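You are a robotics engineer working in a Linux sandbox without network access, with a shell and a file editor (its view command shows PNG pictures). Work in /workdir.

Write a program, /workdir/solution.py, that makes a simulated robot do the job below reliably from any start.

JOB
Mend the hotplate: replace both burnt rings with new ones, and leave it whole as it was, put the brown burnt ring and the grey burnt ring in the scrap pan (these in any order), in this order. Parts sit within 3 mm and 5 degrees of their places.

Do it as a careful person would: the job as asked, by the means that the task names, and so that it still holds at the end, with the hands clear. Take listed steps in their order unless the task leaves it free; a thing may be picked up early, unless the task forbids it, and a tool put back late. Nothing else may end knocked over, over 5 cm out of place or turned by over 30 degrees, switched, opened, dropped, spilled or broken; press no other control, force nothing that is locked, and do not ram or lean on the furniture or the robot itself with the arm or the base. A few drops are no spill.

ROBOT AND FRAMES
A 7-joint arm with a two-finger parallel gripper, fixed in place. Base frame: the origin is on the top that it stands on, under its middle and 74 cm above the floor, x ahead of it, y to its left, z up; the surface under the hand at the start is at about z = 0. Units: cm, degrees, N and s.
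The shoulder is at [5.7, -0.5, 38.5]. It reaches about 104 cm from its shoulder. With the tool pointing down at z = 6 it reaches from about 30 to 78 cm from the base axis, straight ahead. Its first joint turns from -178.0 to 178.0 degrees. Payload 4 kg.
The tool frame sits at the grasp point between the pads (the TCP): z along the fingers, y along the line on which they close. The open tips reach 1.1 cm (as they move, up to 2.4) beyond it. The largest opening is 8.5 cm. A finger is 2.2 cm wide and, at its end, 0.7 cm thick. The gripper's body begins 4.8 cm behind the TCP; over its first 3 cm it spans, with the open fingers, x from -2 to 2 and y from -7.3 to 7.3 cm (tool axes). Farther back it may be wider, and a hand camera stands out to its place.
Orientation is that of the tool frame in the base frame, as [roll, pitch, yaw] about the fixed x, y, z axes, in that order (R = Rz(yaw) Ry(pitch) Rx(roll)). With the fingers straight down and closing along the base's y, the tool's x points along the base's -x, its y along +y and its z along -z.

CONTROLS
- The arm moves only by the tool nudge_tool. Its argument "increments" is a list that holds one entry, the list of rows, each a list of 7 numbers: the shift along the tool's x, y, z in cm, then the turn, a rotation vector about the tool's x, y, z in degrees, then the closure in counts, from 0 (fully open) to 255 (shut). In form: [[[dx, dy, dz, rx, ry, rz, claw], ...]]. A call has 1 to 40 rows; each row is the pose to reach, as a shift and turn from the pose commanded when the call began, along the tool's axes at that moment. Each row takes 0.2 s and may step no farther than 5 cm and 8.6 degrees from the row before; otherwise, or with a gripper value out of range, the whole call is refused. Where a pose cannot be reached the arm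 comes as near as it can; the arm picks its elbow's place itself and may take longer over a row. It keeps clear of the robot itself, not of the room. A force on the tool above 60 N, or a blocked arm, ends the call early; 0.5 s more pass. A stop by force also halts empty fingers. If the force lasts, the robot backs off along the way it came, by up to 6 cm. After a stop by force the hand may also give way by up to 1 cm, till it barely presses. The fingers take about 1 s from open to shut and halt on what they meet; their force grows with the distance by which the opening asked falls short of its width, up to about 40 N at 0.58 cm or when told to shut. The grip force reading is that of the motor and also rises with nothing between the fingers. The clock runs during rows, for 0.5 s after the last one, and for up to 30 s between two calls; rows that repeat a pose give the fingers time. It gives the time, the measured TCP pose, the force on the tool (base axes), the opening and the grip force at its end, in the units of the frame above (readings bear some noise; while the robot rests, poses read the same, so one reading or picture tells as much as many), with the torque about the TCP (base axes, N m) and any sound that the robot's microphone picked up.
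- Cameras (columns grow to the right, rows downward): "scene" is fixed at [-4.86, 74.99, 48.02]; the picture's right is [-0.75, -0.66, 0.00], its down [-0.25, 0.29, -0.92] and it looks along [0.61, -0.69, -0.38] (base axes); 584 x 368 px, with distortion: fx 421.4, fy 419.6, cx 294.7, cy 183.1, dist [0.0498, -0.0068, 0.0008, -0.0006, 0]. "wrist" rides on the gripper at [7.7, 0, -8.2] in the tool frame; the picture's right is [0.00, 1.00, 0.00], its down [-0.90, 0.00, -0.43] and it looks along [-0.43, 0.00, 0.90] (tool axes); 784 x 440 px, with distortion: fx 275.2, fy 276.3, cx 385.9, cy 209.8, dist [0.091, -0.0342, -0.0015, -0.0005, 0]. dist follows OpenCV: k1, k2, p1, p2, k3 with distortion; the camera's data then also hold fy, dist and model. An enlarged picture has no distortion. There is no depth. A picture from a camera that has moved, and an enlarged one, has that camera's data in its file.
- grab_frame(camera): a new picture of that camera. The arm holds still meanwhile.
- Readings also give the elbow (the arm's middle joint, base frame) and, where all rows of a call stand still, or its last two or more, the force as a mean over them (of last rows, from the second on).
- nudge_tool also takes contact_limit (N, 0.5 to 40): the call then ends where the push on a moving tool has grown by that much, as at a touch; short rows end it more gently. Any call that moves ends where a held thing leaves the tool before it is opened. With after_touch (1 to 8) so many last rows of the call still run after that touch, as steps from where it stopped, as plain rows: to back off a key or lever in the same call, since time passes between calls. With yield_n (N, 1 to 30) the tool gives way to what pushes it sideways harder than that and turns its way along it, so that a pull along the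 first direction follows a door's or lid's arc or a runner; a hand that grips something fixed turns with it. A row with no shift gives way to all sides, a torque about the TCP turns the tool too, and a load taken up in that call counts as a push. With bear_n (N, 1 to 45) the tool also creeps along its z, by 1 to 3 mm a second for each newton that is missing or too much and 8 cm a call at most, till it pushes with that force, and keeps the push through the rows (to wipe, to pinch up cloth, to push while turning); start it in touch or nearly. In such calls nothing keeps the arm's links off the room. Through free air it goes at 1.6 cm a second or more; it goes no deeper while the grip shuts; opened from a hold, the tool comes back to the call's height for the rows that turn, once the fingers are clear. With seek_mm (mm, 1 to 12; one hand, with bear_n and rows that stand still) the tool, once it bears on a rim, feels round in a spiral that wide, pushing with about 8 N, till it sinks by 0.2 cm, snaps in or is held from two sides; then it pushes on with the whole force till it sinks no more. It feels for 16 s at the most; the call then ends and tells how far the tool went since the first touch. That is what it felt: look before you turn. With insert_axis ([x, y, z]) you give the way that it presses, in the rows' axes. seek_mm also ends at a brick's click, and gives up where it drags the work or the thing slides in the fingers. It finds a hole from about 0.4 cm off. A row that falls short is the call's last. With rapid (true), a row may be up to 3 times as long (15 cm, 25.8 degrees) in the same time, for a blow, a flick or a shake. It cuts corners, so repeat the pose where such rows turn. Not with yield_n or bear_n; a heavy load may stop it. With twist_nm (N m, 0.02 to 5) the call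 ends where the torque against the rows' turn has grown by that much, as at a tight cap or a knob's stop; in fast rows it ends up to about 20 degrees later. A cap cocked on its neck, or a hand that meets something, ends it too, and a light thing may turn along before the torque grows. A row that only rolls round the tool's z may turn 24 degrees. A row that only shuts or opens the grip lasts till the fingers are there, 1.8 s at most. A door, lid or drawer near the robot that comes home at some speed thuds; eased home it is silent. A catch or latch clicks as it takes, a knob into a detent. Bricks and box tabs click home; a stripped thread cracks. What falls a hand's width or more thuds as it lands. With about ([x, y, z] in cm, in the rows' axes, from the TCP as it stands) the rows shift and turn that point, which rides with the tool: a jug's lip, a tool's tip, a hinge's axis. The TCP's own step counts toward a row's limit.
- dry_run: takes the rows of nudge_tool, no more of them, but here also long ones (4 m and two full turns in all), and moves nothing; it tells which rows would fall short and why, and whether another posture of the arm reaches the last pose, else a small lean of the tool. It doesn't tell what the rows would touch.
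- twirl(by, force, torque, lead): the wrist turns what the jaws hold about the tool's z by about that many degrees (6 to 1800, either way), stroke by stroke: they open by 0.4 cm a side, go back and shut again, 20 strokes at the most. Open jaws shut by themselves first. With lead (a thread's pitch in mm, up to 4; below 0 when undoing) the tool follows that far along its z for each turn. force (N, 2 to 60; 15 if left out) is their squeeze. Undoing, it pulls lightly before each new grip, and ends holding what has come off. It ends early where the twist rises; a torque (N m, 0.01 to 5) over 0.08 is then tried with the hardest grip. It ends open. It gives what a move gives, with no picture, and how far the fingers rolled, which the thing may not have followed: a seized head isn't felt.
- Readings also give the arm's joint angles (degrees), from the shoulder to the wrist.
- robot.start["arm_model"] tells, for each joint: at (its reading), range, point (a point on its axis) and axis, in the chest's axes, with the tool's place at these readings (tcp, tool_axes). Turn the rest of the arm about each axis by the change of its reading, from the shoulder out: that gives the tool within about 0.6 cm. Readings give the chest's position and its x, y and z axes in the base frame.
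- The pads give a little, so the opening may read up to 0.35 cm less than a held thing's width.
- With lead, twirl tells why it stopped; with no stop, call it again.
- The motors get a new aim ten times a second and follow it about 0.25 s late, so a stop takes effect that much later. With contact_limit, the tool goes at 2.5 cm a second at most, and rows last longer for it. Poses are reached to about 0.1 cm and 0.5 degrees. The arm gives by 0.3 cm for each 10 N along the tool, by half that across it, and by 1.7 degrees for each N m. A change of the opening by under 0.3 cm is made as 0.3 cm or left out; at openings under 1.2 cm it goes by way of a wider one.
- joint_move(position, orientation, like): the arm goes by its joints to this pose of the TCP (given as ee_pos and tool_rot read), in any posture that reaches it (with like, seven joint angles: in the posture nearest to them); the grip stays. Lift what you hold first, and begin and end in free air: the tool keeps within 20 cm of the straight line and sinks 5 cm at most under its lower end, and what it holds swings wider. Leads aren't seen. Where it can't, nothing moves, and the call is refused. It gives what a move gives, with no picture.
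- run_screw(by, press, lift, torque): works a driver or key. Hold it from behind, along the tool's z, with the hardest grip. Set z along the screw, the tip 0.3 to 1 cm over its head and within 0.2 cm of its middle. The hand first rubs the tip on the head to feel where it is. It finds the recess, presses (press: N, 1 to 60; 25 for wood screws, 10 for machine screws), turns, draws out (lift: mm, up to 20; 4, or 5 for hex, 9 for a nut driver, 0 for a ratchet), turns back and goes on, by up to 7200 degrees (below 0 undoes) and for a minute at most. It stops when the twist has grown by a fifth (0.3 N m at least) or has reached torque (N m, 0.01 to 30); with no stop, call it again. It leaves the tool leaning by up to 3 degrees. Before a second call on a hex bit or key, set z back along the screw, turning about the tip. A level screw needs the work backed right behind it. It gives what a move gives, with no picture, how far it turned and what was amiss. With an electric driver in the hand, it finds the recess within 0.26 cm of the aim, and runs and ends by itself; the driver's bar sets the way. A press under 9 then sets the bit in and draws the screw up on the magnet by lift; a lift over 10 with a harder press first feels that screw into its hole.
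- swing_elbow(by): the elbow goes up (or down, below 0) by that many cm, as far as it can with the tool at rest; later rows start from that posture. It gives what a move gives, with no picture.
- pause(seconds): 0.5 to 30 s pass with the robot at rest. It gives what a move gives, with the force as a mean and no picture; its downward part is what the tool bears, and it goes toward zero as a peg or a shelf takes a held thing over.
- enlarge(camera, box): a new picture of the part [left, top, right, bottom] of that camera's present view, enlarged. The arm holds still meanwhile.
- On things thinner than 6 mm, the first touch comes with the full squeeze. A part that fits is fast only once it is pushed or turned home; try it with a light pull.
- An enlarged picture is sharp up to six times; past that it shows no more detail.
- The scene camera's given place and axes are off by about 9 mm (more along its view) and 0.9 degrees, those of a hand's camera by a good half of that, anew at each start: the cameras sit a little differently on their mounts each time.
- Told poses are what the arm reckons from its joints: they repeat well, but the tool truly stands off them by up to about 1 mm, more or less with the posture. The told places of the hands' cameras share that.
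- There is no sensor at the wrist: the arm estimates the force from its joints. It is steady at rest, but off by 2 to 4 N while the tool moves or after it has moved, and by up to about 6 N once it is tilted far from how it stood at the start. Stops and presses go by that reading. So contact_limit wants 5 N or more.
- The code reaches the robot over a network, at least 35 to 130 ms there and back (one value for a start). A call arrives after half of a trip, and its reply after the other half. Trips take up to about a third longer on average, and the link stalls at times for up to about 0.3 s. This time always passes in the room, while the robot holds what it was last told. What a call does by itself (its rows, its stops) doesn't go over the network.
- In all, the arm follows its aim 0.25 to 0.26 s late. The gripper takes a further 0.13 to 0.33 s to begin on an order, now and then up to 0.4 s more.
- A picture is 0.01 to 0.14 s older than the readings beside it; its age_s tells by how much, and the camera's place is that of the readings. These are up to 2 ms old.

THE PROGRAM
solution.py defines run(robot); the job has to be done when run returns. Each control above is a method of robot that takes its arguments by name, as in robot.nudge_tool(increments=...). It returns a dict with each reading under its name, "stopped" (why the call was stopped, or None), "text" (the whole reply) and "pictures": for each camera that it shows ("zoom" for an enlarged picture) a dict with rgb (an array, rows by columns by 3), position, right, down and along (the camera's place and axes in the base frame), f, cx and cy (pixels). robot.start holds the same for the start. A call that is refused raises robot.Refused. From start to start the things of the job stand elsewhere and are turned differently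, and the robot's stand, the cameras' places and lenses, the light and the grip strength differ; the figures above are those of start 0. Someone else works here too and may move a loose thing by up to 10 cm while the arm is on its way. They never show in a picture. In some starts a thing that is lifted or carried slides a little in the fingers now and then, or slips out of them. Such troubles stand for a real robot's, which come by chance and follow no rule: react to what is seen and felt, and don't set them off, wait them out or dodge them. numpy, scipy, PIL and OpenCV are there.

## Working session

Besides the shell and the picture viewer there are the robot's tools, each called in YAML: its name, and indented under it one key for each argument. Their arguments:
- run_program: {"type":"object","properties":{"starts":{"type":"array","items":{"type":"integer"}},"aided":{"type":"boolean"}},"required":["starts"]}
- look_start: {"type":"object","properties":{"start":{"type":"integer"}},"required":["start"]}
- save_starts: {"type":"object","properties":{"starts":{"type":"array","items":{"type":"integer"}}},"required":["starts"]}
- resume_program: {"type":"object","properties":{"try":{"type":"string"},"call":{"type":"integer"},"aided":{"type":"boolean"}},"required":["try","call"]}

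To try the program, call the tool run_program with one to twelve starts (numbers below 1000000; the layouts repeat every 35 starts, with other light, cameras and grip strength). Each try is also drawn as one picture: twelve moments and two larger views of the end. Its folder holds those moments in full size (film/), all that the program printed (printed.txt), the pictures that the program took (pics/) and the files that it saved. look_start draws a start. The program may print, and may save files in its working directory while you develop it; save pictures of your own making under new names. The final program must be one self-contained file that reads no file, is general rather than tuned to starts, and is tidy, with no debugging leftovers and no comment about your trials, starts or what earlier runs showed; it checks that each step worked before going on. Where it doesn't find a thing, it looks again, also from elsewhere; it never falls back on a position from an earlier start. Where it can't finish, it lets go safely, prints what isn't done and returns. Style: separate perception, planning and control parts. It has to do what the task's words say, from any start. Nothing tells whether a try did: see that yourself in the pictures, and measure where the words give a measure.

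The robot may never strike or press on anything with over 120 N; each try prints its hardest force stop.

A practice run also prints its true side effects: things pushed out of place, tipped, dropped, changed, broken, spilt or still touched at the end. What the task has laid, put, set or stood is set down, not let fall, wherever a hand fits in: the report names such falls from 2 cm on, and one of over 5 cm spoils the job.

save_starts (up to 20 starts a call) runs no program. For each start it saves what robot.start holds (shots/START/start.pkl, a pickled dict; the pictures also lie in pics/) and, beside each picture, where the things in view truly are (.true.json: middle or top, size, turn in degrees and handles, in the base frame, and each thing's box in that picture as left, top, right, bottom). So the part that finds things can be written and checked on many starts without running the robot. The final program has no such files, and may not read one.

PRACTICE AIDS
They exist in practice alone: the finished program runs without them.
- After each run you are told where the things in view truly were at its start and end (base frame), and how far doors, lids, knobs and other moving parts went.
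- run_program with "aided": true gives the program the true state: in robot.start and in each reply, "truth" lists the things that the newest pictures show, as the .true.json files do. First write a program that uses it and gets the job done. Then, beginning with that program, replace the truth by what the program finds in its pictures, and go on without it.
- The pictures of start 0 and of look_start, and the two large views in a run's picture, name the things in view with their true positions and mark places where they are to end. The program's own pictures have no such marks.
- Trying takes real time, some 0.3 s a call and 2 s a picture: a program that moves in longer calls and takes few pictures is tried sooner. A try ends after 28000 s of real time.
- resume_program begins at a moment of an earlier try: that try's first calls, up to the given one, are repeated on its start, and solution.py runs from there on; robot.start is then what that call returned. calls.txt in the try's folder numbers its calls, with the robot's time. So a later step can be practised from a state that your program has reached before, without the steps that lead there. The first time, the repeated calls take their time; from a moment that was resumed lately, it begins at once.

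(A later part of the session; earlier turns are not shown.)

```bash
cd /workdir && cat src/50_control.py src/60_scout.py
```

```text
# ----------------------------------------------------------------------------
# Control: the arm and the cameras
# ----------------------------------------------------------------------------

MOST_ROWS, MOST_TURN = 40, 140
TOUCH_FORCE, BUMP_FORCE = 9.0, 16.0


class Mishap(Exception):
    """Something went otherwise than planned; the step can be tried again."""


class Failure(Exception):
    """A step cannot be done."""


def paced(leg, stride):
    """Rows for a leg: at most stride of its small steps apart, and closer at both ends."""
    ramp = [min(stride, 1 + 2 * k) for k in range(stride // 2 + 1)]
    count = 1
    while True:
        steps = [ramp[min(k, count - 1 - k, len(ramp) - 1)] for k in range(count)]
        if sum(steps) >= len(leg):
            return [leg[int(np.ceil(len(leg) * done / sum(steps))) - 1] for done in np.cumsum(steps)]
        count += 1


class Arm:
    """Moves the tool along planned paths, works the fingers and keeps track of a held part."""

    def __init__(self, robot, layout):
        self.robot, self.layout, self.reading = robot, layout, robot.start
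        self.reach = Reach(robot.start)
        self.opening, self.held, self.hold, self.grip = FULL_OPENING, None, None, None

    @property
    def tool(self):
        turn = Rotation.from_euler("xyz", self.reading["tool_rot"], degrees=True)
        return pose(self.reading["ee_pos"], axes=turn.as_matrix())

    @property
    def width(self):
        return self.reading["width"]

    def note(self, reply):
        """Take in a reply's readings; raises a mishap if the held part has gone."""
        self.reading, part = reply, self.held
        if part is not None:
            part.pose = self.tool @ self.grip
            if self.width < self.hold.width - 0.8 or "left the tool" in (reply["stopped"] or ""):
                self.held, part.astray, part.fallen = None, True, True
                raise Mishap(f"the {part.kind.name} slipped out of the fingers")

    def rows(self, path):
        """The poses as steps from where the tool is, with turns that run on past a half turn."""
        claw = int(round(255 * (1 - self.opening / FULL_OPENING)))
        back, rows, turn = inverse(self.tool), [], np.zeros(3)
        for tool in path:
            step = untwist(back @ tool)
            turn = min((step[3:], step[3:] - 360 * unit(step[3:])),
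                       key=lambda option: np.linalg.norm(option - turn))
            rows.append([round(float(value), 3) for value in (*step[:3], *turn)] + [claw])
        return rows

    def send(self, rows, **guards):
        """Run the rows; False if the call was stopped."""
        self.note(self.robot.nudge_tool(increments=[rows], **guards))
        return not self.reading["stopped"]

    def can_follow(self, legs):
        """Whether the arm reaches every pose of a path without meeting itself."""
        stride = max(sum(len(leg) for leg in legs) // (MOST_ROWS - len(legs)) + 1, 8)
        path = [tool for leg in legs for tool in leg[::-stride][::-1]]
        try:
            return "would fall short" not in self.robot.dry_run(increments=[self.rows(path)])["text"]
        except self.robot.Refused:
            return False

    def follow(self, legs, stride=6, **guards):
        """Follow a path; False if the arm was stopped or fell short."""
        path = [tool for leg in legs for tool in paced(leg, stride)]
        while path:
            rows = list(itertools.takewhile(lambda row: np.linalg.norm(row[3:6]) < MOST_TURN,
                                            self.rows(path[:MOST_ROWS])))
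            if not self.send(rows, **guards) or not is_near(self.tool, path[len(rows) - 1], 1.5, 3.0):
                return False
            path = path[len(rows):]
        return True

    def go(self, *tools, stride=4, **guards):
        """Go straight to one pose after another."""
        return self.follow([sweep(start, end, self.reach)
                            for start, end in zip((self.tool, *tools), tools)], stride, **guards)

    def ways(self, start, end, opening, part=None, grip=None):
        """Paths between two poses for the hand, empty or with a part in it."""
        body, lanes = hand_body(opening), []
        if part is not None:
            body = body.holding(part.kind, grip)
            lanes = [] if part.kind is GRATE else self.layout.lanes(start, end)
        return routes(start, end, body, self.layout.solids(without=part), self.reach, lanes)

    def travel(self, tool):
        """Go to a pose round what is in the way; False if there is no path to it."""
        opening = self.opening if self.held is None else self.hold.width
        for legs in self.ways(self.tool, tool, opening, self.held, self.grip):
            if self.can_follow(legs):
                if not self.follow(legs):
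                    raise Mishap("the arm was stopped on its way")
                return True
        return False

    def rise(self, by):
        """Go up, and where the arm does not reach that, also back along the fingers."""
        for back in (0, by / 2, by):
            tool = shifted(self.tool, by * Z - back * self.tool[:3, 2])
            if self.can_follow([sweep(self.tool, tool, self.reach)]):
                return self.go(tool)
        return False

    def lookout(self, bearing):
        """Go high over the bench by the joints, into a posture with the elbow up; False if it can't."""
        tool = hand_pose(40 * heading(bearing) + (TALLEST + 10) * Z, bearing, 20)
        if self.tool[2, 3] < tool[2, 3] - 3 and not self.travel(tool):
            return False
        like = [self.reach.bearing(tool), 45, -20, 90, 0, 45, self.reach.roll(tool) + 10]
        angles = Rotation.from_matrix(tool[:3, :3]).as_euler("xyz", degrees=True)
        try:
            self.note(self.robot.joint_move(position=tool[:3, 3].tolist(), orientation=angles.tolist(),
                                            like=[float(angle) for angle in like]))
        except self.robot.Refused:
            return False
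        return not self.reading["stopped"]

    def set_fingers(self, opening):
        if opening != self.opening:
            self.opening = opening
            self.send(self.rows([self.tool]))

    def take(self, part, hold):
        """Shut the fingers; whether they have the part as meant."""
        self.set_fingers(0.0)
        if abs(self.width - hold.width) > 0.4:
            return False
        self.held, self.hold = part, hold
        self.grip = squared(inverse(self.tool) @ part.pose, hold)
        return True

    def let_go(self):
        self.held = None
        self.set_fingers(self.hold.width + RELEASE_GAP)


class Cameras:
    """Takes pictures, and knows how the hand's camera truly sits on its mount."""

    def __init__(self, robot, arm):
        self.robot, self.arm, self.mount = robot, arm, np.eye(4)
        self.lens = View(robot.start["pictures"]["wrist"])
        self.in_tool = inverse(arm.tool) @ self.lens.told

    def from_hand(self, picture):
        fingers = finger_solids(self.arm.width)
        return View(picture, self.mount, placed(fingers, self.arm.tool) + stand_solids())

    def wide(self):
        return self.from_hand(self.robot.grab_frame(camera="wrist")["pictures"]["wrist"])

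    def close(self, places, radius):
        """An enlarged picture of what lies within a radius of the places."""
        points = np.concatenate([place + radius * heading(np.arange(0, 360, 30)) for place in places])
        pixels = self.lens.project(points, self.arm.tool @ self.in_tool @ self.mount)
        pixels = pixels[pixels[:, 0] > -1e3]
        if len(pixels):
            low, high = (np.clip(corner, 0, self.lens.size).astype(int)
                         for corner in (pixels.min(axis=0), pixels.max(axis=0)))
            if (high - low).min() > 20:
                reply = self.robot.enlarge(camera="wrist", box=[*low.tolist(), *high.tolist()])
                return self.from_hand(reply["pictures"]["zoom"])
        return self.wide()


# ----------------------------------------------------------------------------
# Control: looking for things
# ----------------------------------------------------------------------------

class Scout:
    """Takes the camera to where it can see, and keeps the layout up to date."""

    def __init__(self, arm, cameras, layout):
        self.arm, self.cameras, self.layout = arm, cameras, layout
        self.bench_views = []

    def visits(self, target, distance, count):
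        """Bring the camera to see a place, from up to so many sides."""
        arm = self.arm
        options = viewpoints(target, distance, arm.reach, self.layout.solids(arm.held), arm.tool)
        return itertools.islice((tool for tool in options if arm.travel(tool)), count)

    def find_hotplate(self):
        """Find the hotplate, and note the ring, cap and grate on each of its burners."""
        arm, layout = self.arm, self.layout
        arm.go(at_height(arm.tool, max(TALLEST + 10, arm.tool[2, 3])))
        for bearing in (0, 45, -45, 90, -90, 20, -20):
            if arm.lookout(bearing):
                guesses = hotplate_guesses(self.cameras.wide(), 50 * heading(bearing), 60)
                if any(self.measure_hotplate(guess) for guess in guesses):
                    return
        raise Failure("the hotplate was not found")

    def measure_hotplate(self, guess):
        """Fit the hotplate and the camera's mount to views from afar and from near by."""
        def fitted(frame, play, reach):
            return fit_shape(views, HOTPLATE, frame, [play, play, 0, 0, 0, 2 * play], reach,
                             mount_play=MOUNT_PLAY)

        def stand(frame):
            layout.hotplate = frame
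            layout.parts = [Part(kind, layout.seat(burner, kind), burner)
                            for burner in BURNERS for kind in (BURNT_RING, CAP, GRATE)]

        layout, ends = self.layout, [mapped(guess, [0, y, TRAY_Z]) for y in BURNER_OFFSETS]
        views = [self.cameras.close(ends, 17) for _ in self.visits(np.mean(ends, axis=0), 32, 2)]
        fit = fitted(guess, 2.0, 2.5) if views else Fit(guess, 0.0, 0.0)
        rough = face_front(views, fit.pose) if fit.support > 0.55 else None
        if rough is None:
            return False
        stand(rough)
        for end in ends:
            views += [self.cameras.close([end], 13) for _ in self.visits(end + 3 * Z, 13, 2)]
        for view in views:
            view.mount = views[0].mount
        stand(fitted(rough, 0.5, 0.5).pose)
        self.cameras.mount = views[0].mount
        return True

    def find_loose_things(self):
        """Look over the bench round the hotplate until the pan and two new rings are found."""
        layout = self.layout
        places = [(6, -30), (8, 28), (16, 5), (6, 45), (-5, 30), (6, -50), (-5, -35)]
        for turn, (x, y) in enumerate(2 * places):
            target = mapped(layout.hotplate, [x, y, 0])
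            for _ in self.visits(target, 32 if turn < len(places) else 22, 1 + turn // len(places)):
                self.survey(target)
            if turn > 0 and len(layout.of(NEW_RING)) >= 2 and layout.pan is not None:
                return
        raise Failure("the scrap pan was not found" if layout.pan is None
                      else "two new rings were not found")

    def survey(self, middle):
        """Note the bench, the pan and the new rings that show from here."""
        layout, view = self.layout, self.cameras.wide()
        colour = bench_colour(view, layout.hotplate, layout.solids())
        if colour is not None:
            self.bench_views.append((view, colour))
        if layout.pan is None:
            layout.pan = find_pan(view, middle, 40, layout.solids())
        for guess in ring_guesses(view, middle, 40, layout.solids()):
            if all(apart(guess, ring.pose) > 1.8 * RING_RADIUS for ring in layout.of(NEW_RING)):
                views, solids = [self.cameras.close([guess[:3, 3]], 7)], layout.solids()
                frame = refit(views, NEW_RING, guess, solids)
                if frame is not None and is_brass(views, frame, solids):
                    layout.parts.append(Part(NEW_RING, frame))

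    def is_bench(self, frame):
        """The share of the surface round a place that was seen to be bench."""
        return bench_share(self.bench_views, frame[:3, 3], 4.5, [])

    def see(self, part):
        """Whether a part shows, from here, about where it is thought to be; refines its pose."""
        view = self.cameras.close([part.middle], part.kind.radius + 2.5)
        frame = refit([view], part.kind, part.pose, self.layout.solids(without=part))
        if frame is not None:
            part.pose = frame
        return frame is not None

    def search(self, part):
        """Look for a part round where it was last known, from several sides and ever farther off."""
        layout, kind, last = self.layout, part.kind, part.pose
        part.astray = True
        floor, top = (at_height(last, z)[:3, 3] for z in (0, TRAY_Z + GRATE_HEIGHT))
        target = floor if layout.burner_at(at_height(last, TRAY_Z)) is None else top - 3 * Z
        for half, distance in ((8, 13), (8, 18), (16, 22), (16, 16), (30, 32), (30, 26)):
            views = [self.cameras.close([floor, top], half + kind.radius)
                     for _ in self.visits(target, distance + kind.radius, 2)]
            solids = layout.solids()
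            for fit in find_part(views, kind, last, half, solids):
                found = Part(kind, fit.pose)
                if all(np.linalg.norm(found.middle - other.middle) > 0.6 for other in layout.others(part)
                       if other.kind.radius == kind.radius):
                    part.pose = resting_pose(views, kind, fit, layout.levels(kind, fit.pose), solids)
                    part.astray = False
                    return
        raise Failure(f"the {kind.name} was not found again")

    def locate(self, part):
        if not self.see(part):
            self.search(part)

    def inspect(self):
        """Look over both burners, and find again whatever is no longer where it was."""
        layout = self.layout
        for burner in BURNERS:
            target = layout.seat(burner, CAP)[:3, 3]
            views = [self.cameras.close([target], 13) for _ in self.visits(target, 13, 2)]
            for part in sorted(layout.parts, key=lambda part: -part.middle[2]):
                if views and layout.burner_at(part.pose) == burner:
                    solids = layout.solids(without=part)
                    fit = fit_part(views, part.kind, part.pose, [0.3, 0.3, 0, 0, 0, 3], 0.6, solids)
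                    if fit.seen > 0.5 and is_sound(fit):
                        part.pose = fit.pose
                    elif fit.seen > 0.5:
                        self.search(part)

    def see_pan(self):
        """Whether the pan shows, from here, about where it is thought to be; refines its pose."""
        layout = self.layout
        fit = fit_shape([self.cameras.close([layout.pan[:3, 3]], 13)], PAN, layout.pan,
                        [0.5, 0.5, 0, 0, 0, 3], 0.8, layout.solids(pan=False))
        if is_sound(fit):
            self.move_pan(fit.pose)
        return is_sound(fit)

    def move_pan(self, frame):
        layout = self.layout
        shift = frame @ inverse(layout.pan)
        if not is_near(frame, layout.pan, 1.0, 6.0):
            for part in layout.parts:
                if layout.in_pan(part.pose):
                    part.pose = shift @ part.pose
        layout.pan = frame

    def search_pan(self):
        layout = self.layout
        for distance in (26, 36):
            for _ in self.visits(layout.pan[:3, 3], distance, 3):
                frame = find_pan(self.cameras.wide(), layout.pan[:3, 3], 35, layout.solids(pan=False))
                if frame is not None:
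                    self.move_pan(min(frame, frame @ pose(yaw=180), key=lambda option: abs(
                        wrap(yaw_of(option) - yaw_of(layout.pan)))))
                    self.see_pan()
                    return
        raise Failure("the scrap pan was not found again")

    def see_grip(self):
        """Look at the held part, and take note if it has slid in the fingers."""
        arm, part = self.arm, self.arm.held
        view = self.cameras.close([part.middle], part.kind.radius + 2)
        frame = fit_held(view, part.kind, arm.tool, arm.grip)
        if frame is not None and not is_near(frame, part.pose, 0.27, 1.0 + 7 / part.kind.radius):
            part.pose, arm.grip = frame, inverse(arm.tool) @ frame
```

```bash
cd /workdir && cat src/70_job.py dev/tail.py build.sh
```

```text
# ----------------------------------------------------------------------------
# Control: moving parts
# ----------------------------------------------------------------------------

MOST_MOVES = 50
NUDGES = ((0, 0), (0, 0), (0.15, 0), (-0.15, 0), (0, 0.15), (0, -0.15))


class Handler:
    """Takes parts from where they are to where they should be."""

    def __init__(self, arm, scout, layout, agenda):
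        self.arm, self.scout, self.layout, self.agenda = arm, scout, layout, agenda

    def goal_sets(self, planner, move):
        """A move's own goals, then the places on the bench at which the part may rest on its way."""
        yield move.goals
        if move.onward:
            places = planner.bench_places(move.onward[0][1], self.scout.is_bench)
            yield from planner.stopovers(places, move.onward, self.arm.tool)
            yield any_turn(places)

    def plan(self, move, margin):
        """The handiest grasp with which the arm can carry out a move, and its goals; or None."""
        arm, part = self.arm, move.part
        planner = Planner(self.layout, arm.reach, part, margin)
        for goals in self.goal_sets(planner, move):
            for grasp, goal in itertools.islice(planner.transfers(part.pose, goals, arm.tool), 20):
                grip = squared(grasp.grip, grasp.hold)
                pick, place = part.pose @ inverse(grasp.grip), goal @ inverse(grip)
                there = next(arm.ways(arm.tool, stand_off(pick), min(arm.opening, grasp.opening)), None)
                across = arm.ways(hover_over(pick), hover_over(place), grasp.hold.width, part, grip)
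                if there and any(arm.can_follow(there + [[pick], [hover_over(pick)]] + legs
                                                + [[place], [stand_off(place)]])
                                 for legs in itertools.islice(across, 3)):
                    return grasp, goals
        return None

    def withdraw(self):
        self.arm.go(hover_over(self.arm.tool), stand_off(self.arm.tool), stride=3)

    def pick(self, part, grasp):
        """Look at a part from just above it and take it; False if it lies otherwise than planned."""
        arm, planned = self.arm, part.pose
        arm.set_fingers(min(arm.opening, grasp.opening))
        for look in (self.scout.locate, None):
            if not arm.travel(stand_off(part.pose @ inverse(grasp.grip))):
                raise Mishap(f"no way leads to the {part.kind.name}")
            arm.set_fingers(grasp.opening)
            if look:
                look(part)
            if not is_near(part.pose, planned, 0.5, 6.0):
                return False
            tool = part.pose @ inverse(grasp.grip)
            if is_near(arm.tool, stand_off(tool), 1.5, 8.0):
                break
        arm.go(hover_over(tool))
        if arm.go(tool, stride=1, contact_limit=BUMP_FORCE) and arm.take(part, grasp.hold):
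            arm.go(hover_over(tool), stride=2)
            return True
        arm.set_fingers(grasp.opening)
        self.withdraw()
        part.astray = True
        raise Mishap(f"the fingers did not get hold of the {part.kind.name}")

    def carry(self, goals):
        """Bring the held part over the handiest goal that its grip allows; that goal, or None."""
        arm = self.arm
        for margin in (ROOMY, TIGHT):
            planner = Planner(self.layout, arm.reach, arm.held, margin)
            for _, goal in itertools.islice(planner.placings(arm.hold, arm.grip, goals, arm.tool), 10):
                tool = hover_over(goal @ inverse(arm.grip))
                if is_near(arm.tool, tool, 0.5, 3.0) or arm.travel(tool):
                    return goal
        return None

    def put(self, goals):
        """Carry the held part to a goal, feel it down and let go; False if it is still held."""
        arm, layout, part = self.arm, self.layout, self.arm.held
        for nudge in NUDGES:
            goal, pan = self.carry(goals), layout.pan
            if goal is None:
                return False
            self.scout.see_grip()
            if layout.in_pan(goal):
                if not self.scout.see_pan():
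                    self.scout.search_pan()
                goal, goals = layout.pan @ inverse(pan) @ goal, self.agenda.final_goals(part)
            tool = goal @ pose([*nudge, 0]) @ inverse(arm.grip)
            if is_near(arm.tool, hover_over(tool), 1.0, 6.0):
                arm.go(hover_over(tool))
                arm.go(shifted(tool, -0.25 * Z), stride=1, contact_limit=TOUCH_FORCE)
                if part.pose[2, 3] - goal[2, 3] < (0.3 if layout.is_seat(part.kind, goal) else 0.8):
                    part.pose, part.fallen = goal, False
                    arm.let_go()
                    self.withdraw()
                    return True
                arm.go(hover_over(tool), stride=2)
        return False

    def put_anywhere(self):
        """Set the held part down at any free place, or else on whatever is under it."""
        arm, part = self.arm, self.arm.held
        if part.kind is GRATE:
            goals = self.agenda.final_goals(part) + self.agenda.stack_goals(part)
        else:
            planner = Planner(self.layout, arm.reach, part)
            goals = any_turn(planner.bench_places(part.pose, self.scout.is_bench))
        if not self.put(goals):
            self.put_here()

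    def put_here(self):
        arm, part = self.arm, self.arm.held
        arm.go(shifted(arm.tool, -(part.pose[2, 3] + 0.3) * Z), stride=1, contact_limit=TOUCH_FORCE)
        part.astray = True
        arm.let_go()
        self.withdraw()

    def make(self, moves):
        """Make the first of the moves for which there is a plan; False if there is none."""
        for margin, move in itertools.product((ROOMY, TIGHT), moves):
            plan = self.plan(move, margin)
            if plan is not None:
                grasp, goals = plan
                if self.pick(move.part, grasp):
                    if not self.put(goals):
                        self.put_anywhere()
                    self.scout.locate(move.part)
                return True
        return False

    def recover(self):
        """After a mishap, free the hand and find out how things lie."""
        self.arm.rise(8)
        if self.arm.held is not None:
            self.put_anywhere()
            self.arm.rise(4)
        self.arm.set_fingers(FULL_OPENING)
        for part in self.layout.parts:
            if part.astray:
                self.scout.search(part)
        self.scout.inspect()

    def work(self, due):
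        """Make the moves that are due until there are none."""
        arm, shaken = self.arm, False
        for _ in range(MOST_MOVES):
            try:
                if shaken:
                    self.recover()
                shaken, moves = False, due()
                if not moves:
                    return
                if self.make(moves) or arm.lookout(arm.reach.bearing(arm.tool)) and self.make(moves):
                    continue
                if not any(move.part.fallen for move in moves):
                    raise Failure(f"the {moves[0].part.kind.name} cannot be reached")
                for move in moves:
                    move.part.fallen = False
            except (Mishap, arm.robot.Refused) as mishap:
                print(f"{mishap}; trying again")
                shaken = True
        raise Failure("too many moves went wrong")

    def stand_clear(self):
        """Leave the hand empty and well above the work."""
        try:
            if self.arm.held is not None:
                self.put_here()
            self.arm.rise(12)
        except (Mishap, self.arm.robot.Refused) as mishap:
            print(f"While standing clear: {mishap}")


# ----------------------------------------------------------------------------
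# The job
# ----------------------------------------------------------------------------

def undone(layout, agenda):
    """In words, what is left of the job."""
    if layout.hotplate is None or layout.pan is None:
        return ["the whole job"]
    return ([f"the {kind.name} of burner {burner + 1} is not in its place" for burner in BURNERS
             for kind in (NEW_RING, CAP, GRATE) if not layout.seated(burner, kind)]
            + [f"the burnt ring of burner {ring.burner + 1} is not in the pan"
               for ring in agenda.unscrapped()])


def run(robot):
    layout = Layout()
    arm = Arm(robot, layout)
    scout, agenda = Scout(arm, Cameras(robot, arm), layout), Agenda(layout, arm.reach)
    handler = Handler(arm, scout, layout, agenda)
    try:
        scout.find_hotplate()
        scout.find_loose_things()
        handler.work(agenda.mending)
        scout.inspect()
        handler.work(agenda.mending)
        scout.search_pan()
        handler.work(agenda.scrapping)
        for ring in layout.of(BURNT_RING):
            scout.locate(ring)
        handler.work(agenda.scrapping)
        print("The hotplate is mended and both burnt rings are in the scrap pan.")
    except (Failure, Mishap, robot.Refused) as failure:
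        print(f"Stopped because {failure}. Not done: {'; '.join(undone(layout, agenda)) or 'a last check'}.")
    handler.stand_clear()


# ---- development wrapper -------------------------------------------------
import json as _js, time as _tm, traceback as _tb
_run = run
class _Spy:
    def __init__(s, robot, log):
        s._r, s.start, s.Refused, s.log, s.n, s.truth, s.rec = robot, robot.start, robot.Refused, log, 0, robot.start.get('truth') or [], []
        s.pics, s.known, s.held = 0, {}, lambda: None
    def watch(s):
        for t in s.truth:
            if 'knob' in t['name']:
                if abs(t['now']) > 1: s.log(f'   KNOB {t}')
                continue
            c = np.array(t.get('centre', t.get('top'))); old = s.known.setdefault(t['name'], [])
            h = s.held()
            if h is not None and h.kind.name.split()[-1] in t['name'] and np.linalg.norm(h.middle - c) < 1.5: continue
            if all(np.linalg.norm(c - o) > 0.3 for o in old):
                old.append(c); s.log(f"   TRUE#{s.n} {t['name']} {c.tolist()} y{t.get('yaw')} t{t.get('tilt')}")
    def __getattr__(s, name):
        def call(**kw):
            s.n += 1
            try: r = getattr(s._r, name)(**kw)
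            except s.Refused as e:
                s.log(f'  #{s.n} {name} REFUSED {str(e)[:300]}'); raise
            if r.get('pictures'): s.pics += 1
            if r.get('pictures') and r.get('truth') is not None: s.truth = r['truth']; s.watch()
            if name == 'dry_run':
                if 'would fall short' in r['text']: s.log(f"  #{s.n} dry short: {r['text'][:260]!r}")
            elif 'ee_pos' in r and name not in ('grab_frame', 'enlarge'):
                extra = {k: v for k, v in r.items() if 'joints allow' not in k and k not in ('mean force', 'stopped', 'text', 'clock', 'ee_pos', 'tool_rot', 'ft_force', 'moment', 'width', 'finger_force', 'joint angles', 'elbow', 'chest position', 'chest axes', 'pictures', 'truth')}
                J = lambda v, f='%.2f': ' '.join(f % x for x in v)
                s.log(f"  #{s.n} {name[0]}{len(kw.get('increments', [[]])[0])} t{r['clock']:.0f} {J(r['ee_pos'])} | {J(r['tool_rot'], '%.1f')} F {J(r['ft_force'], '%.0f')} w{r['width']} q {J(r['joint angles'], '%.0f')} {'STOP ' + r['stopped'].replace('the force on the tool changed by as much as was asked', 'touch')[11:(30 if 'as much as' in r['stopped'] else 200)] if r['stopped'] else ''} {extra or ''}")
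            return r
        return call
def _fmt(f): return '(%.2f %.2f %.2f y%.1f t%.1f)' % (*f[:3, 3], yaw_of(f), tilt_of(f))
def run(robot):
    out = open('log.txt', 'w')
    def log(t):
        if t: out.write(t + '\n'); out.flush()
    spy = _Spy(robot, log); G = globals(); saved = []
    NAMES = {'new ring': 'new flame ring', 'burnt ring': 'burnt ring', 'cap': 'burner cap', 'grate': 'pan grate'}
    def truth(part):
        c = [t for t in spy.truth if t['name'] == NAMES[part.kind.name]]
        if not c: return 'no truth'
        t = min(c, key=lambda t: np.linalg.norm(t['centre'] - part.middle))
        e = part.middle - t['centre']
        return 'err(%.2f %.2f %.2f y%.1f) true%s t%s' % (*e, wrap(yaw_of(part.pose) + 90 - t['yaw'], 90 if part.kind is GRATE else 360), t['centre'], t['tilt'])
    def hook(owner, name, after, before=None):
        f = owner[name] if isinstance(owner, dict) else getattr(owner, name)
        def g(*a, **k):
            if before: log(before(*a, **k))
            t = _tm.process_time(); r = f(*a, **k)
            t = _tm.process_time() - t; m = after and after(r, *a, **k)
            if m: log(m + (' [%.1fs]' % t) * (t > 0.6))
            return r
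        saved.append((owner, name, f))
        owner.__setitem__(name, g) if isinstance(owner, dict) else setattr(owner, name, g)
    last = {}; cases = open('cases.txt', 'w')
    def dump(**k): cases.write(_js.dumps(k, default=lambda o: o.round(4).tolist() if hasattr(o, 'tolist') else str(o)) + '\n'); cases.flush()
    def case(tag, s, p):
        last['case'] = dict(tag=tag, kind=p.kind.name, pose=p.pose, others=[(o.kind.name, o.pose) for o in s.layout.others(p)], pan=s.layout.pan, hotplate=s.layout.hotplate)
        return ''
    def shot(r, s, *a):
        spy.held = lambda: s.arm.held
        dump(n=spy.n, pic=spy.pics, tool=s.arm.tool, width=s.arm.width, mount=s.mount, truth=spy.truth, **last.pop('case', {})); return ''
    hook(Cameras, 'from_hand', shot)
    def keep(r, *a, **k): return '     fit %s s%.2f v%.2f' % (_fmt(r.pose), r.support, r.seen) if last.get('verbose') else ''
    hook(G, 'fit_shape', keep)
    def loud(tag):
        def before(s, p=None, *a, **k):
            last['verbose'] = True
            if tag == 'grip': last['grip'] = s.arm.grip; p = s.arm.held
            return case(tag, s, p) if p is not None else ''
        return before
    def quiet(f): return lambda *a, **k: last.update(verbose=False) or f(*a, **k)
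    hook(Scout, 'see', quiet(lambda r, s, p, *a, **k: f' SEE#{spy.n} {p.kind.name} {r} {_fmt(p.pose)} {truth(p)}'), loud('see'))
    hook(Scout, 'search', lambda r, s, p: f' FOUND#{spy.n} {p.kind.name} {_fmt(p.pose)} {truth(p)}', lambda s, p: case('search', s, p) or f' SEARCH {p.kind.name} from {_fmt(p.pose)}')
    hook(Scout, 'inspect', lambda r, s: ' INSPECTED ' + ' '.join(p.kind.name + _fmt(p.pose) for p in s.layout.parts))
    hook(Scout, 'see_grip', quiet(lambda r, s: f' GRIP#{spy.n} {s.arm.held.kind.name} change {untwist(last["grip"] @ inverse(s.arm.grip)).round(2) * -1} {truth(s.arm.held)}'), loud('grip'))
    hook(Scout, 'measure_hotplate', lambda r, s, g: f'HOTPLATE {r} guess {_fmt(g)} -> {r and _fmt(s.layout.hotplate)} mount {untwist(s.cameras.mount).round(2)}')
    hook(Scout, 'find_loose_things', lambda r, s: f'LOOSE pan {_fmt(s.layout.pan)} rings {[_fmt(p.pose) for p in s.layout.of(NEW_RING)]}')
    hook(Scout, 'see_pan', quiet(lambda r, s, *a, **k: f' PAN#{spy.n} {r} {_fmt(s.layout.pan)} {[(t["top"], t["yaw"]) for t in spy.truth if t["name"] == "scrap"]}'), loud('pan'))
    def planned(r, s, m, margin):
        head = f'PLAN {m.part.kind.name} from {_fmt(m.part.pose)}' + ' TIGHT' * (margin < ROOMY)
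        if r is None: return head + ' none'
        a = m.part.pose @ inverse(r[0].grip)
        return head + ' yaw %.0f lean %.0f roll %.0f open %.1f %s goal %s' % (hand_yaw(a), np.degrees(np.arcsin(a[2, 0])), s.arm.reach.roll(a), r[0].opening, 'direct' if r[1] is m.goals else 'bench', _fmt(r[1][0][1]))
    hook(Handler, 'plan', planned)
    hook(Handler, 'put', lambda r, s, g: '' if r else ' PUT FAILED')
    import builtins
    G['print'] = lambda *a: (log('PRINT ' + ' '.join(map(str, a))), builtins.print(*a))
    try: _run(spy)
    except Exception:
        log(_tb.format_exc()); builtins.print('CRASH', _tb.format_exc()[-400:])
    finally:
        for owner, name, f in saved: owner.__setitem__(name, f) if isinstance(owner, dict) else setattr(owner, name, f)
        log('END cpu %.0f' % _tm.process_time())
#!/bin/bash
cd /workdir
if [ "$1" = final ]; then cat src/*.py > solution.py; else cat src/*.py dev/tail.py > solution.py; fi
python3 -m py_compile solution.py && wc -l solution.py; python3 -m pyflakes solution.py 2>/dev/null | head
```

```bash
cd /workdir && cat src/20_fit.py src/30_find.py
```

```text
# ----------------------------------------------------------------------------
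# Perception: pictures, and fitting shapes to their edges
# ----------------------------------------------------------------------------

Fit = namedtuple("Fit", "pose support seen")

MOUNT_PLAY = (0.5, 0.5, 0.7, 0.6, 0.6, 0.6)


class View:
    """A picture with its camera, and the solids that are known to block the view."""

    def __init__(self, picture, mount=None, blockers=()):
        self.rgb = np.asarray(picture["rgb"])[..., :3].astype(np.float32)
        self.smooth = cv2.GaussianBlur(self.rgb, (0, 0), 0.8)
        axes = np.array([picture["right"], picture["down"], picture["along"]], float).T
        self.told = pose(picture["position"], axes=Rotation.from_matrix(axes).as_matrix())
        self.mount = np.eye(4) if mount is None else mount
        self.focal = np.array([picture["f"], picture.get("fy") or picture["f"]], float)
        self.middle = np.array([picture["cx"], picture["cy"]], float)
        dist = picture.get("dist")
        self.dist = np.zeros(5) if dist is None else np.asarray(dist, float)
        self.size = np.array(self.rgb.shape[1::-1])
        self.blockers = list(blockers)

    @property
    def camera(self):
        return self.told @ self.mount

    def project(self, points, camera=None):
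        """Pixels of the points; those outside the lens's field land far off the picture."""
        p = mapped(inverse(self.camera if camera is None else camera), points)
        depth = np.maximum(p[..., 2], 1e-3)
        x, y = p[..., 0] / depth, p[..., 1] / depth
        r2 = np.minimum(x * x + y * y, 2.6)
        k1, k2, p1, p2, k3 = self.dist
        gain = 1 + r2 * (k1 + r2 * (k2 + r2 * k3))
        u = x * gain + 2 * p1 * x * y + p2 * (r2 + 2 * x * x)
        v = y * gain + 2 * p2 * x * y + p1 * (r2 + 2 * y * y)
        return np.where((r2 < 2.6)[..., None], np.stack([u, v], -1) * self.focal + self.middle, -1e4)

    def sees(self, points, solids=(), border=3):
        """Which points lie in the picture with nothing in front of them."""
        pixels = self.project(points)
        free = ((pixels > border) & (pixels < self.size - 1 - border)).all(axis=1)
        eye = self.camera[:3, 3]
        for solid in itertools.chain(self.blockers, solids):
            if free.any():
                free[free] = ~solid.hides(points[free], eye)
        return free

    def sample(self, pixels, image=None):
        grid = np.ascontiguousarray(pixels.reshape(len(pixels), -1, 2), np.float32)
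        colours = cv2.remap(self.smooth if image is None else image, grid, None, cv2.INTER_LINEAR,
                            borderMode=cv2.BORDER_REPLICATE)
        return colours.reshape(*pixels.shape[:-1], 3)

    def colours(self, points, solids=()):
        """The colours of those of the points that can be seen."""
        points = points[self.sees(points, solids)]
        return self.sample(self.project(points)) if len(points) else np.zeros((0, 3))

    def plan_view(self, middle, half, height, scale):
        """The level plane at that height as seen from above: colours, mask and the cells' places."""
        ticks = np.arange(-half, half + 1e-6, 1 / scale)
        x, y = np.meshgrid(middle[0] + ticks, middle[1] + ticks)
        places = np.stack([x, y, np.full_like(x, height)], axis=-1)
        mask = self.sees(places.reshape(-1, 3), border=1).reshape(x.shape)
        return self.sample(self.project(places)), mask, places

    def pixels_per_cm(self, place):
        return self.focal[0] / max(np.linalg.norm(place - self.camera[:3, 3]), 1.0)


class EdgeScan:
    """The contrast across a shape's expected edges in one view, at a range of offsets."""

    STEP = 0.5
    CLEAR = 0.025

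    def __init__(self, view, shape, frame, reach, solids=()):
        eye = mapped(inverse(frame), view.camera[:3, 3])
        local, along, outward, spots, shade, trust = shape.outline(eye)
        beside = mapped(frame, local + 0.12 * outward + 0.3 * unit(eye - local))
        keep = view.sees(beside, placed(shape.solids, frame) + list(solids))
        turn = frame[:3, :3].T
        points, along, outward = mapped(frame, local), along @ turn, outward @ turn
        self.view, self.local, self.spots, self.trust = view, local[keep], spots[keep], trust[keep]
        self.offsets = np.arange(-np.ceil(reach) - 1, np.ceil(reach) + 1.1, self.STEP)
        points, along, outward, shade = points[keep], along[keep], outward[keep], shade[keep]
        self.pixels = view.project(points)
        tangent = unit(view.project(points + 0.02 * along) - self.pixels)
        normal = tangent[:, ::-1] * [1, -1]
        side = ((view.project(points + 0.02 * outward) - self.pixels) * normal).sum(axis=1)
        self.normals = normal * np.where(side < 0, -1, 1)[:, None]
        self.contrast = np.zeros((0, len(self.offsets)))
        if len(points):
            line = self.pixels[:, None] + self.offsets[:, None] * self.normals[:, None]
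            profile = np.mean([view.sample(line + t * tangent[:, None])
                               for t in (-2.4, -1.2, 0, 1.2, 2.4)], axis=0)
            slope = np.gradient(np.sqrt(profile + 6), self.STEP, axis=1) / 6
            self.contrast = np.where(shade[:, None] == 0, np.sqrt((slope ** 2).mean(axis=2)),
                                     np.maximum(shade[:, None] * slope.mean(axis=2), 0))

    def common_shift(self, reach):
        """Each edge's offset under the shift, slight turn and zoom that suits all of them best."""
        ticks = np.linspace(-reach, reach, 2 * int(min(reach, 16)) + 1)
        shifts = np.array([s for s in itertools.product(ticks, ticks) if np.hypot(*s) <= reach])
        spokes = self.pixels - self.pixels.mean(axis=0)
        zoom, turn = (((way * self.normals).sum(axis=1)) for way in (spokes, spokes[:, ::-1] * [1, -1]))
        steps = int(np.linalg.norm(self.local.std(axis=0)) / 5)
        votes = np.tanh(self.contrast / (3 * self.CLEAR)).astype(np.float32)
        votes = cv2.GaussianBlur(votes, (0, 0), sigmaX=max(1.0, reach / 10), sigmaY=0.01)
        some, options = slice(None, None, len(votes) // 400 + 1), []
        for a, b in itertools.product(range(-steps, steps + 1), repeat=2):
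            warp = 0.015 * a * zoom + 0.02 * b * turn
            offsets = self.normals[some] @ shifts.T + warp[some, None]
            cells = np.clip(np.rint((offsets - self.offsets[0]) / self.STEP), 0, votes.shape[1] - 1)
            score = np.take_along_axis(votes[some], cells.astype(int), axis=1).sum(axis=0)
            options.append((score.max(), self.normals @ shifts[score.argmax()] + warp))
        return max(options, key=lambda option: option[0])[1]

    def edges(self, expected, window):
        """The offset and the contrast of the edge that each point finds near the expected offset."""
        c = self.contrast
        peak = np.zeros_like(c)
        peak[:, 1:-1] = c[:, 1:-1] * ((c[:, 1:-1] >= c[:, :-2]) & (c[:, 1:-1] > c[:, 2:]))
        miss = (self.offsets - np.reshape(expected, (-1, 1))) / window
        best = (np.sqrt(peak) * np.exp(-miss ** 2) * (np.abs(miss) <= 1)).argmax(axis=1)
        rows, best = np.arange(len(c)), np.clip(best, 1, c.shape[1] - 2)
        before, here, after = (c[rows, best + k] for k in (-1, 0, 1))
        fine = np.clip((before - after) / (2 * (before - 2 * here + after) - 1e-9), -1, 1)
        offset = self.offsets[best] + fine * self.STEP
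        return offset, peak[rows, best] * (np.abs(offset - expected) <= window)


def fit_shape(views, shape, frame, play, reach=0.6, solids=(), mount_play=None, skew=0.0):
    """Move a shape until its outline lies on the edges in the views.

    play is the expected error of the pose (shift and turn in the shape's own axes; 0 holds
    that freedom fixed) and reach how far off, in cm, its edges may be at first.  With
    mount_play the camera's place on its mount is fitted too, and the views are updated.
    """
    play = np.r_[play, np.zeros(6) if mount_play is None else mount_play]
    free = play > 0
    first, first_mount = frame @ pose(yaw=skew), views[0].mount

    def unpack(x):
        step = np.zeros(12)
        step[free] = x * play[free]
        return first @ twist(step[:6]) @ pose(yaw=-skew), first_mount @ twist(step[6:])

    def residuals(x, matches):
        trial, mount = unpack(x)
        rows = [weight * ((scan.view.project(mapped(trial, scan.local), scan.view.told @ mount)
                           - scan.pixels) * scan.normals).sum(axis=1) - weight * offset
                for scan, offset, weight in matches]
        return np.concatenate(rows + [0.5 * x])

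    x = np.zeros(free.sum())
    for stage, window in enumerate((0.25, 0.25, 0.15, 0.1, 0.1)):
        matches = []
        for view in views:
            scale = view.pixels_per_cm(frame[:3, 3])
            span = max(window * scale, 2.0)
            search = (reach, reach / 2, 0, 0, 0)[stage] * scale
            scan = EdgeScan(view, shape, frame, search + span, solids)
            if len(scan.local) >= 8:
                expected = scan.common_shift(search) if search >= 1 else 0.0
                offset, contrast = scan.edges(expected, span)
                weight = scan.trust * np.tanh(contrast / (2 * scan.CLEAR)) / max(0.25 * span, 0.6)
                matches.append((scan, offset, weight))
        if not matches:
            return Fit(frame, 0.0, 0.0)
        x = least_squares(residuals, x, args=(matches,), loss="cauchy", max_nfev=12,
                          f_scale=3.0 if stage < 2 else 1.0).x
        frame, mount = unpack(x)
        if mount_play is not None:
            for view in views:
                view.mount = mount
    return judge_shape(views, shape, frame, solids)


def judge_shape(views, shape, frame, solids=()):
    """The share of a shape's visible outline that the views bear out, and the share visible."""
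    found, seen = [], []
    for view in views:
        span = max(0.08 * view.pixels_per_cm(frame[:3, 3]), 1.3)
        scan = EdgeScan(view, shape, frame, span, solids)
        found.append(len(set(scan.spots[scan.edges(0.0, span)[1] > scan.CLEAR])))
        seen.append(len(set(scan.spots)))
    return Fit(frame, sum(found) / max(sum(seen), 8), max(seen) / shape.spots)


# ----------------------------------------------------------------------------
# Perception: finding things
# ----------------------------------------------------------------------------

def brightness(colours):
    return np.log(colours.mean(axis=-1) + 8)


def redness(colours):
    return np.log((colours[..., 0] + 8) / (colours[..., 1] + 8))


def yellowness(colours):
    return np.log((colours[..., 1] + 8) / (colours[..., 2] + 8))


def peaks(score, spacing, least, count):
    """The cells of the highest separate peaks, best first."""
    top = cv2.dilate(score, np.ones((2 * spacing + 1, 2 * spacing + 1), np.uint8))
    rows, columns = np.nonzero((score >= top) & (score > least))
    order = np.argsort(-score[rows, columns])[:count]
    return list(zip(rows[order], columns[order]))


def match_pattern(view, middle, half, height, feature, pattern, radius):
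    """The poses on the bench at which a pattern of high (1) and low (-1) values fits best."""
    scale = 1.5
    colours, mask, places = view.plan_view(middle, half, height, scale)
    mask = mask.astype(np.float32)
    image = feature(colours).astype(np.float32) * mask
    ticks = np.arange(-int(radius * scale), int(radius * scale) + 1) / scale
    x, y = np.meshgrid(ticks, ticks)
    best, best_yaw = np.full(mask.shape, -1, np.float32), np.zeros(mask.shape)

    def total(values, kernel):
        return cv2.filter2D(values, -1, kernel, borderType=cv2.BORDER_CONSTANT)

    for yaw in range(0, 180, 5):
        c, s, _ = heading(yaw)
        signs = pattern(c * x + s * y, c * y - s * x).astype(np.float32)
        area = np.abs(signs)
        count = np.maximum(total(mask, area), 1)
        mean, mean_sign = total(image, area) / count, total(mask, signs) / count
        spread = np.maximum(total(image * image, area) / count - mean ** 2, 0) + 0.01
        score = (total(image, signs) / count - mean * mean_sign) / np.sqrt(
            spread * np.maximum(1 - mean_sign ** 2, 0.2))
        score *= np.clip(count / area.sum() / 0.8, 0, 1) ** 2
        best_yaw[score > best] = yaw
        best = np.maximum(best, score)
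    return [(float(best[cell]), pose([*places[cell][:2], 0], best_yaw[cell]))
            for cell in peaks(best, int(6 * scale), 0.4, 3)]


def hotplate_pattern(x, y):
    """Two dark trays in a bright top."""
    from_tray = np.maximum(np.abs(x), np.abs(np.abs(y) - BURNER_OFFSETS[1]))
    top = (np.abs(x) < BODY_HIGH[0]) & (np.abs(y) < BODY_HIGH[1])
    return 1.0 * (top & (from_tray > TRAY_HALF + 0.3)) - (from_tray < TRAY_HALF - 0.7)


def pan_pattern(x, y):
    """A red oblong with nothing red round it."""
    outside = np.maximum(np.abs(x) - PAN_HALF[0], np.abs(y) - PAN_HALF[1])
    return 1.0 * (outside < 0) - ((outside > 1) & (outside < 4))


def hotplate_guesses(view, middle, half):
    """Rough poses at which the hotplate may stand, each perhaps wrong by a half turn."""
    return [frame for score, frame in match_pattern(view, middle, half, LIP_Z, brightness,
                                                    hotplate_pattern, 24) if score > 0.55]


def face_front(views, hotplate):
    """Of a pose and its half turn, the one that has the dark knobs in front; None if neither has."""
    knobs = np.array([[BODY_HIGH[0] + x, y, 6.0] for x in (1.2, 1.6, 2.0) for y in BURNER_OFFSETS])

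    def darkness(frame):
        solids = placed(HOTPLATE.solids + [Solid.box(BODY_LOW, BODY_HIGH)], frame)
        steps = [0.0]
        for view in views:
            left, knob, right = (view.colours(mapped(frame, knobs + y * Y), solids) for y in (-4, 0, 4))
            if min(len(left), len(knob), len(right)) > 1:
                left, knob, right = (np.median(brightness(c)) for c in (left, knob, right))
                steps.append(min(left, right) - knob)
        return max(steps)

    best = max((hotplate, hotplate @ pose(yaw=180)), key=darkness)
    return best if darkness(best) > 0.3 else None


def find_pan(view, middle, half, solids=()):
    """The pose of the scrap pan, or None."""
    for score, guess in match_pattern(view, middle, half, PAN_HEIGHT / 2, redness, pan_pattern, 16):
        fits = [fit_shape([view], PAN, guess @ pose(shift), [1, 1, 0, 0, 0, 5], reach, solids)
                for shift, reach in ((0 * X, 1.5), (0.4 * X + 0.3 * Y, 0.3), (-0.4 * X - 0.3 * Y, 0.3))]
        fit = max(fits, key=lambda fit: fit.support)
        if score > 0.5 and fit.support > 0.55 and fit.seen > 0.5:
            return fit.pose
    return None


def edge_field(view, middle, half, height, scale):
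    """The edges in a level plane, faint ones as strong ones, as doubled angles; and the cells' places."""
    image = np.sqrt(view.smooth + 6)
    gx, gy = cv2.Sobel(image, -1, 1, 0) / 8, cv2.Sobel(image, -1, 0, 1) / 8
    tensor = np.stack([gx * gx, gx * gy, gy * gy], axis=-1).mean(axis=2)
    tensor /= tensor[..., :1] + tensor[..., 2:] + 0.08 ** 2
    blur = max(0.1 * view.pixels_per_cm(np.r_[middle[:2], height]), 0.5)
    _, mask, places = view.plan_view(middle, half, height, scale)
    pixels = view.project(places)
    xx, xy, yy = np.moveaxis(view.sample(pixels, cv2.GaussianBlur(tensor, (0, 0), blur)), -1, 0)
    u, v = np.moveaxis(np.gradient(pixels, axis=1) + 1j * np.gradient(pixels, axis=0), -1, 0)
    size = xx * np.abs(u) ** 2 + 2 * xy * (u * v.conj()).real + yy * np.abs(v) ** 2
    field = (xx * u * u + 2 * xy * u * v + yy * v * v) / (size + 1e-9) * (xx + yy)
    return field * cv2.erode(mask.astype(np.uint8), None), places


def search_shape(view, shape, guesses, half, count):
    """The guesses, slid about within a square, whose top edges match the picture best.

    The guesses stand at one place and height and differ in how they are turned and tilted.
    """
    scale, middle, eye = 5.0, guesses[0][:3, 3], view.camera[:3, 3]
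    points, _, outward = shape.outline(1e3 * Z)[:3]
    on_top = points[:, 2] > points[:, 2].max() - 0.6
    points, outward = points[on_top], outward[on_top]
    height = middle[2] + points[:, 2].mean()
    field, places = edge_field(view, middle, half, height, scale)
    found = []
    for guess in guesses:
        rays, normals = mapped(guess, points) - eye, outward @ guess[:3, :3].T
        cells = np.rint(scale * (eye + rays * (height - eye[2]) / rays[:, 2:] - middle)).astype(int)
        size = np.abs(cells[:, :2]).max()
        kernel = np.zeros((2 * size + 1, 2 * size + 1), complex)
        np.add.at(kernel, (size + cells[:, 1], size + cells[:, 0]),
                  (normals[:, 0] + 1j * normals[:, 1]) ** 2 / len(points))
        score = sum(cv2.filter2D(part(field).astype(np.float32), -1, part(kernel).astype(np.float32),
                                 borderType=cv2.BORDER_CONSTANT) for part in (np.real, np.imag))
        found += [(score[cell], shifted(guess, (places[cell] - middle) * [1, 1, 0]))
                  for cell in peaks(score, int(scale), 0.15, count)]
    best = []
    for _, frame in sorted(found, key=lambda option: -option[0]):
        if len(best) < count and all(apart(frame, other) > 0.8 or abs(
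                wrap(yaw_of(frame) - yaw_of(other), 90)) > 7 for other in best):
            best.append(frame)
    return best


def notch_angle(views, frame, solids):
    """The turn from a ring's x to where its face has a gap, and how plain the gap is."""
    angles = np.arange(-180, 180, 2)
    marks = []
    for view in views:
        def band(radius):
            points = mapped(frame, radius * heading(angles) + RING_HEIGHT * Z)
            colours = np.sqrt(view.sample(view.project(points)) + 6)
            colours[~view.sees(points, solids)] = np.nan
            return sum(np.roll(colours, k, axis=0) for k in (-1, 0, 1)) / 3

        rim, face = (band(NOTCH_X + 0.13) + band(NOTCH_X + 0.25)) / 2, band(NOTCH_X - 0.17)
        gap = np.array([np.roll(rim, k, axis=0) for k in range(-5, 6)])
        steps = [np.linalg.norm(gap - beside, axis=2).mean(axis=0)
                 for beside in (face, np.roll(rim, 9, axis=0), np.roll(rim, -9, axis=0))]
        marks.append(np.nan_to_num(np.fmin(np.minimum(steps[0], steps[1]),
                                           np.minimum(steps[0], steps[2]))))
    mark = np.convolve(np.tile(np.mean(marks, axis=0), 3), np.ones(5) / 5, "same")[180:360]
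    return float(angles[mark.argmax()]), float(mark.max())


def fit_notch(views, frame, solids):
    """A new ring's pose, turned to where its notch shows best."""
    turn, plainness = notch_angle(views, frame, solids)
    guesses = [frame] + [frame @ pose(yaw=turn)] * (plainness > 0.5)
    fits = [fit_shape(views, NEW_RING.shape, guess, [0.1, 0.1, 0, 0, 0, 5], 0.1, solids)
            for guess in guesses]
    return fits[-1].pose if plainness > 2.5 else max(fits, key=lambda fit: fit.support).pose


def plain_shape(kind):
    """A kind's shape, without any notch."""
    return BURNT_RING.shape if kind is NEW_RING else kind.shape


def fit_part(views, kind, frame, play, reach, solids=(), skew=0.0):
    """Fit a part near a pose; a round one keeps its turn."""
    play = np.array(play, float) * [1, 1, 1, 1, 1, kind is GRATE]
    return fit_shape(views, plain_shape(kind), frame, play, reach, solids, skew=skew)


def is_sound(fit):
    return fit.support > 0.7 and fit.seen > 0.3


def fit_flat(views, kind, frame, level, solids):
    """Fit a part that lies flat at a known height."""
    return fit_part(views, kind, pose([*frame[:2, 3], level], yaw_of(frame)),
                    [0.3, 0.3, 0, 0, 0, 3], 0.4, solids)


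def refit(views, kind, frame, solids):
    """The pose of a part if it still lies at about that place, height and tilt; else None."""
    if tilt_of(frame) > 0.01:
        fit = fit_part(views, kind, frame, [0.3, 0.3, 0.05, 0.5, 0.5, 3], 0.8, solids)
    else:
        free = fit_part(views, kind, frame, [0.7, 0.7, 0.5, 8, 8, 5], 1.0, solids)
        fit = fit_flat(views, kind, free.pose, frame[2, 3], solids)
        rise, tilt = (0.3, 1.5) if kind is GRATE else (0.75, 6.0)
        if fit.support < free.support - 0.03 and (abs(free.pose[2, 3] - frame[2, 3]) > rise
                                                  or tilt_of(free.pose) > tilt):
            return None
    if not is_sound(fit):
        return None
    return fit_notch(views, fit.pose, solids) if kind is NEW_RING else fit.pose


def fit_held(view, kind, tool, grip):
    """The pose of a held part, which may have slid along the pads or swung between them."""
    pivot, skew = pose((kind.holds[0].tip + 0.5) * Z), hand_yaw(inverse(grip))
    fits = []
    for swing in np.array([0, 20, -20, 40, -40]) * RING_RADIUS / kind.radius:
        guess = tool @ grip @ pivot @ twist([0, 0, 0, *(swing * grip[1, :3])]) @ inverse(pivot)
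        fits.append(fit_part([view], kind, guess, [0.4, 0.1, 0.3, 0, 5, 5], 0.8, skew=skew))
        if fits[0].support > 0.85:
            break
    fit = max(fits, key=lambda fit: fit.support + 0.05 * (fit is fits[0]))
    return fit.pose if is_sound(fit) else None


def is_brass(views, frame, solids):
    """Whether a ring's face or walls show the yellow of new brass."""
    rim = heading(np.arange(0, 360, 10))
    points = mapped(frame, np.vstack([2.2 * rim + RING_HEIGHT * Z, (RING_RADIUS + 0.02) * rim + 0.8 * Z,
                                      (RING_BORE - 0.02) * rim + 0.8 * Z]))
    solids = list(solids) + placed(RING_SOLIDS, shifted(frame, -0.05 * Z))
    colours = np.vstack([view.colours(points, solids) for view in views])
    return len(colours) > 10 and np.percentile(yellowness(colours) - redness(colours), 80) > 0.23


def ring_guesses(view, middle, half, solids):
    """The poses at which rings seem to lie on the bench within a square, likeliest first."""
    fits = [fit_part([view], NEW_RING, guess, [0.5, 0.5, 0, 0, 0, 0], 0.4, solids)
            for guess in search_shape(view, plain_shape(NEW_RING), [pose([*middle[:2], 0])], half, 8)]
    return [fit.pose for fit in sorted(fits, key=lambda fit: -fit.support) if is_sound(fit)]


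def find_part(views, kind, last, half, solids):
    """Fits of the parts of a kind that lie near a pose, at any height and tilt, best first."""
    turns, heights = [np.eye(4)], (0, TRAY_Z, CAP_SEAT_Z, TRAY_Z + GRATE_HEIGHT + 0.5)
    if kind is GRATE:
        tilts = [0 * X] + list(12 * heading(np.arange(0, 360, 60)))
        turns = [pose(5 * Z) @ twist([0, 0, 0, *tilt]) @ pose(-5 * Z, yaw)
                 for yaw in range(-44, 46, 4) for tilt in tilts]
        heights = (TRAY_Z + 0.5, TRAY_Z + 2.5) + (0,) * (half > 12)
    guesses = [guess for view in views for z in heights for guess in search_shape(
        view, plain_shape(kind), [pose([*last[:2, 3], z], yaw_of(last)) @ turn for turn in turns],
        half + kind.radius, 5)]
    fits = [fit_part(views, kind, guess, [1, 1, 1, 12, 12, 5], 1.2, solids) for guess in guesses]
    fits = [fit_part(views, kind, fit.pose, [1, 1, 1, 12, 12, 5], 0.5, solids)
            for fit in fits if fit.support > 0.5]
    return sorted((fit for fit in fits if is_sound(fit) and (
        kind.radius != RING_RADIUS or is_brass(views, fit.pose, solids) == (kind is NEW_RING))),
                  key=lambda fit: -fit.support)


def resting_pose(views, kind, fit, levels, solids):
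    """A found part's pose: flat on the nearest of the levels, unless the views speak against that."""
    level = min(levels, key=lambda z: abs(z - fit.pose[2, 3]))
    flat = fit_flat(views, kind, fit.pose, level, solids)
    frame = flat.pose if flat.support > fit.support - 0.04 else fit.pose
    return fit_notch(views, frame, solids) if kind is NEW_RING else frame


def bench_colour(view, hotplate, solids):
    """The usual colour of the bench round the hotplate, or None where too little of it shows."""
    points = np.array([[x, y, 0] for x in range(-12, 17, 2) for y in range(-28, 29, 2)
                       if x > 13 or abs(y) > 22])
    colours = view.colours(mapped(hotplate, points), solids)
    return np.median(colours, axis=0) if len(colours) > 20 else None


def bench_share(views, place, radius, solids):
    """How much of a disc has the bench's colour in one of the views, given with that colour."""
    ticks = np.linspace(-radius, radius, 9)
    points = place + np.array([[x, y, 0] for x in ticks for y in ticks if np.hypot(x, y) <= radius])
    wood = np.zeros(len(points), bool)
    for view, colour in views:
        seen = view.sample(view.project(points))
        wood |= (view.sees(points, solids) & (np.abs(yellowness(seen) - yellowness(colour)) < 0.13)
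                 & (np.abs(redness(seen) - redness(colour)) < 0.2))
    return float(wood.mean())
```

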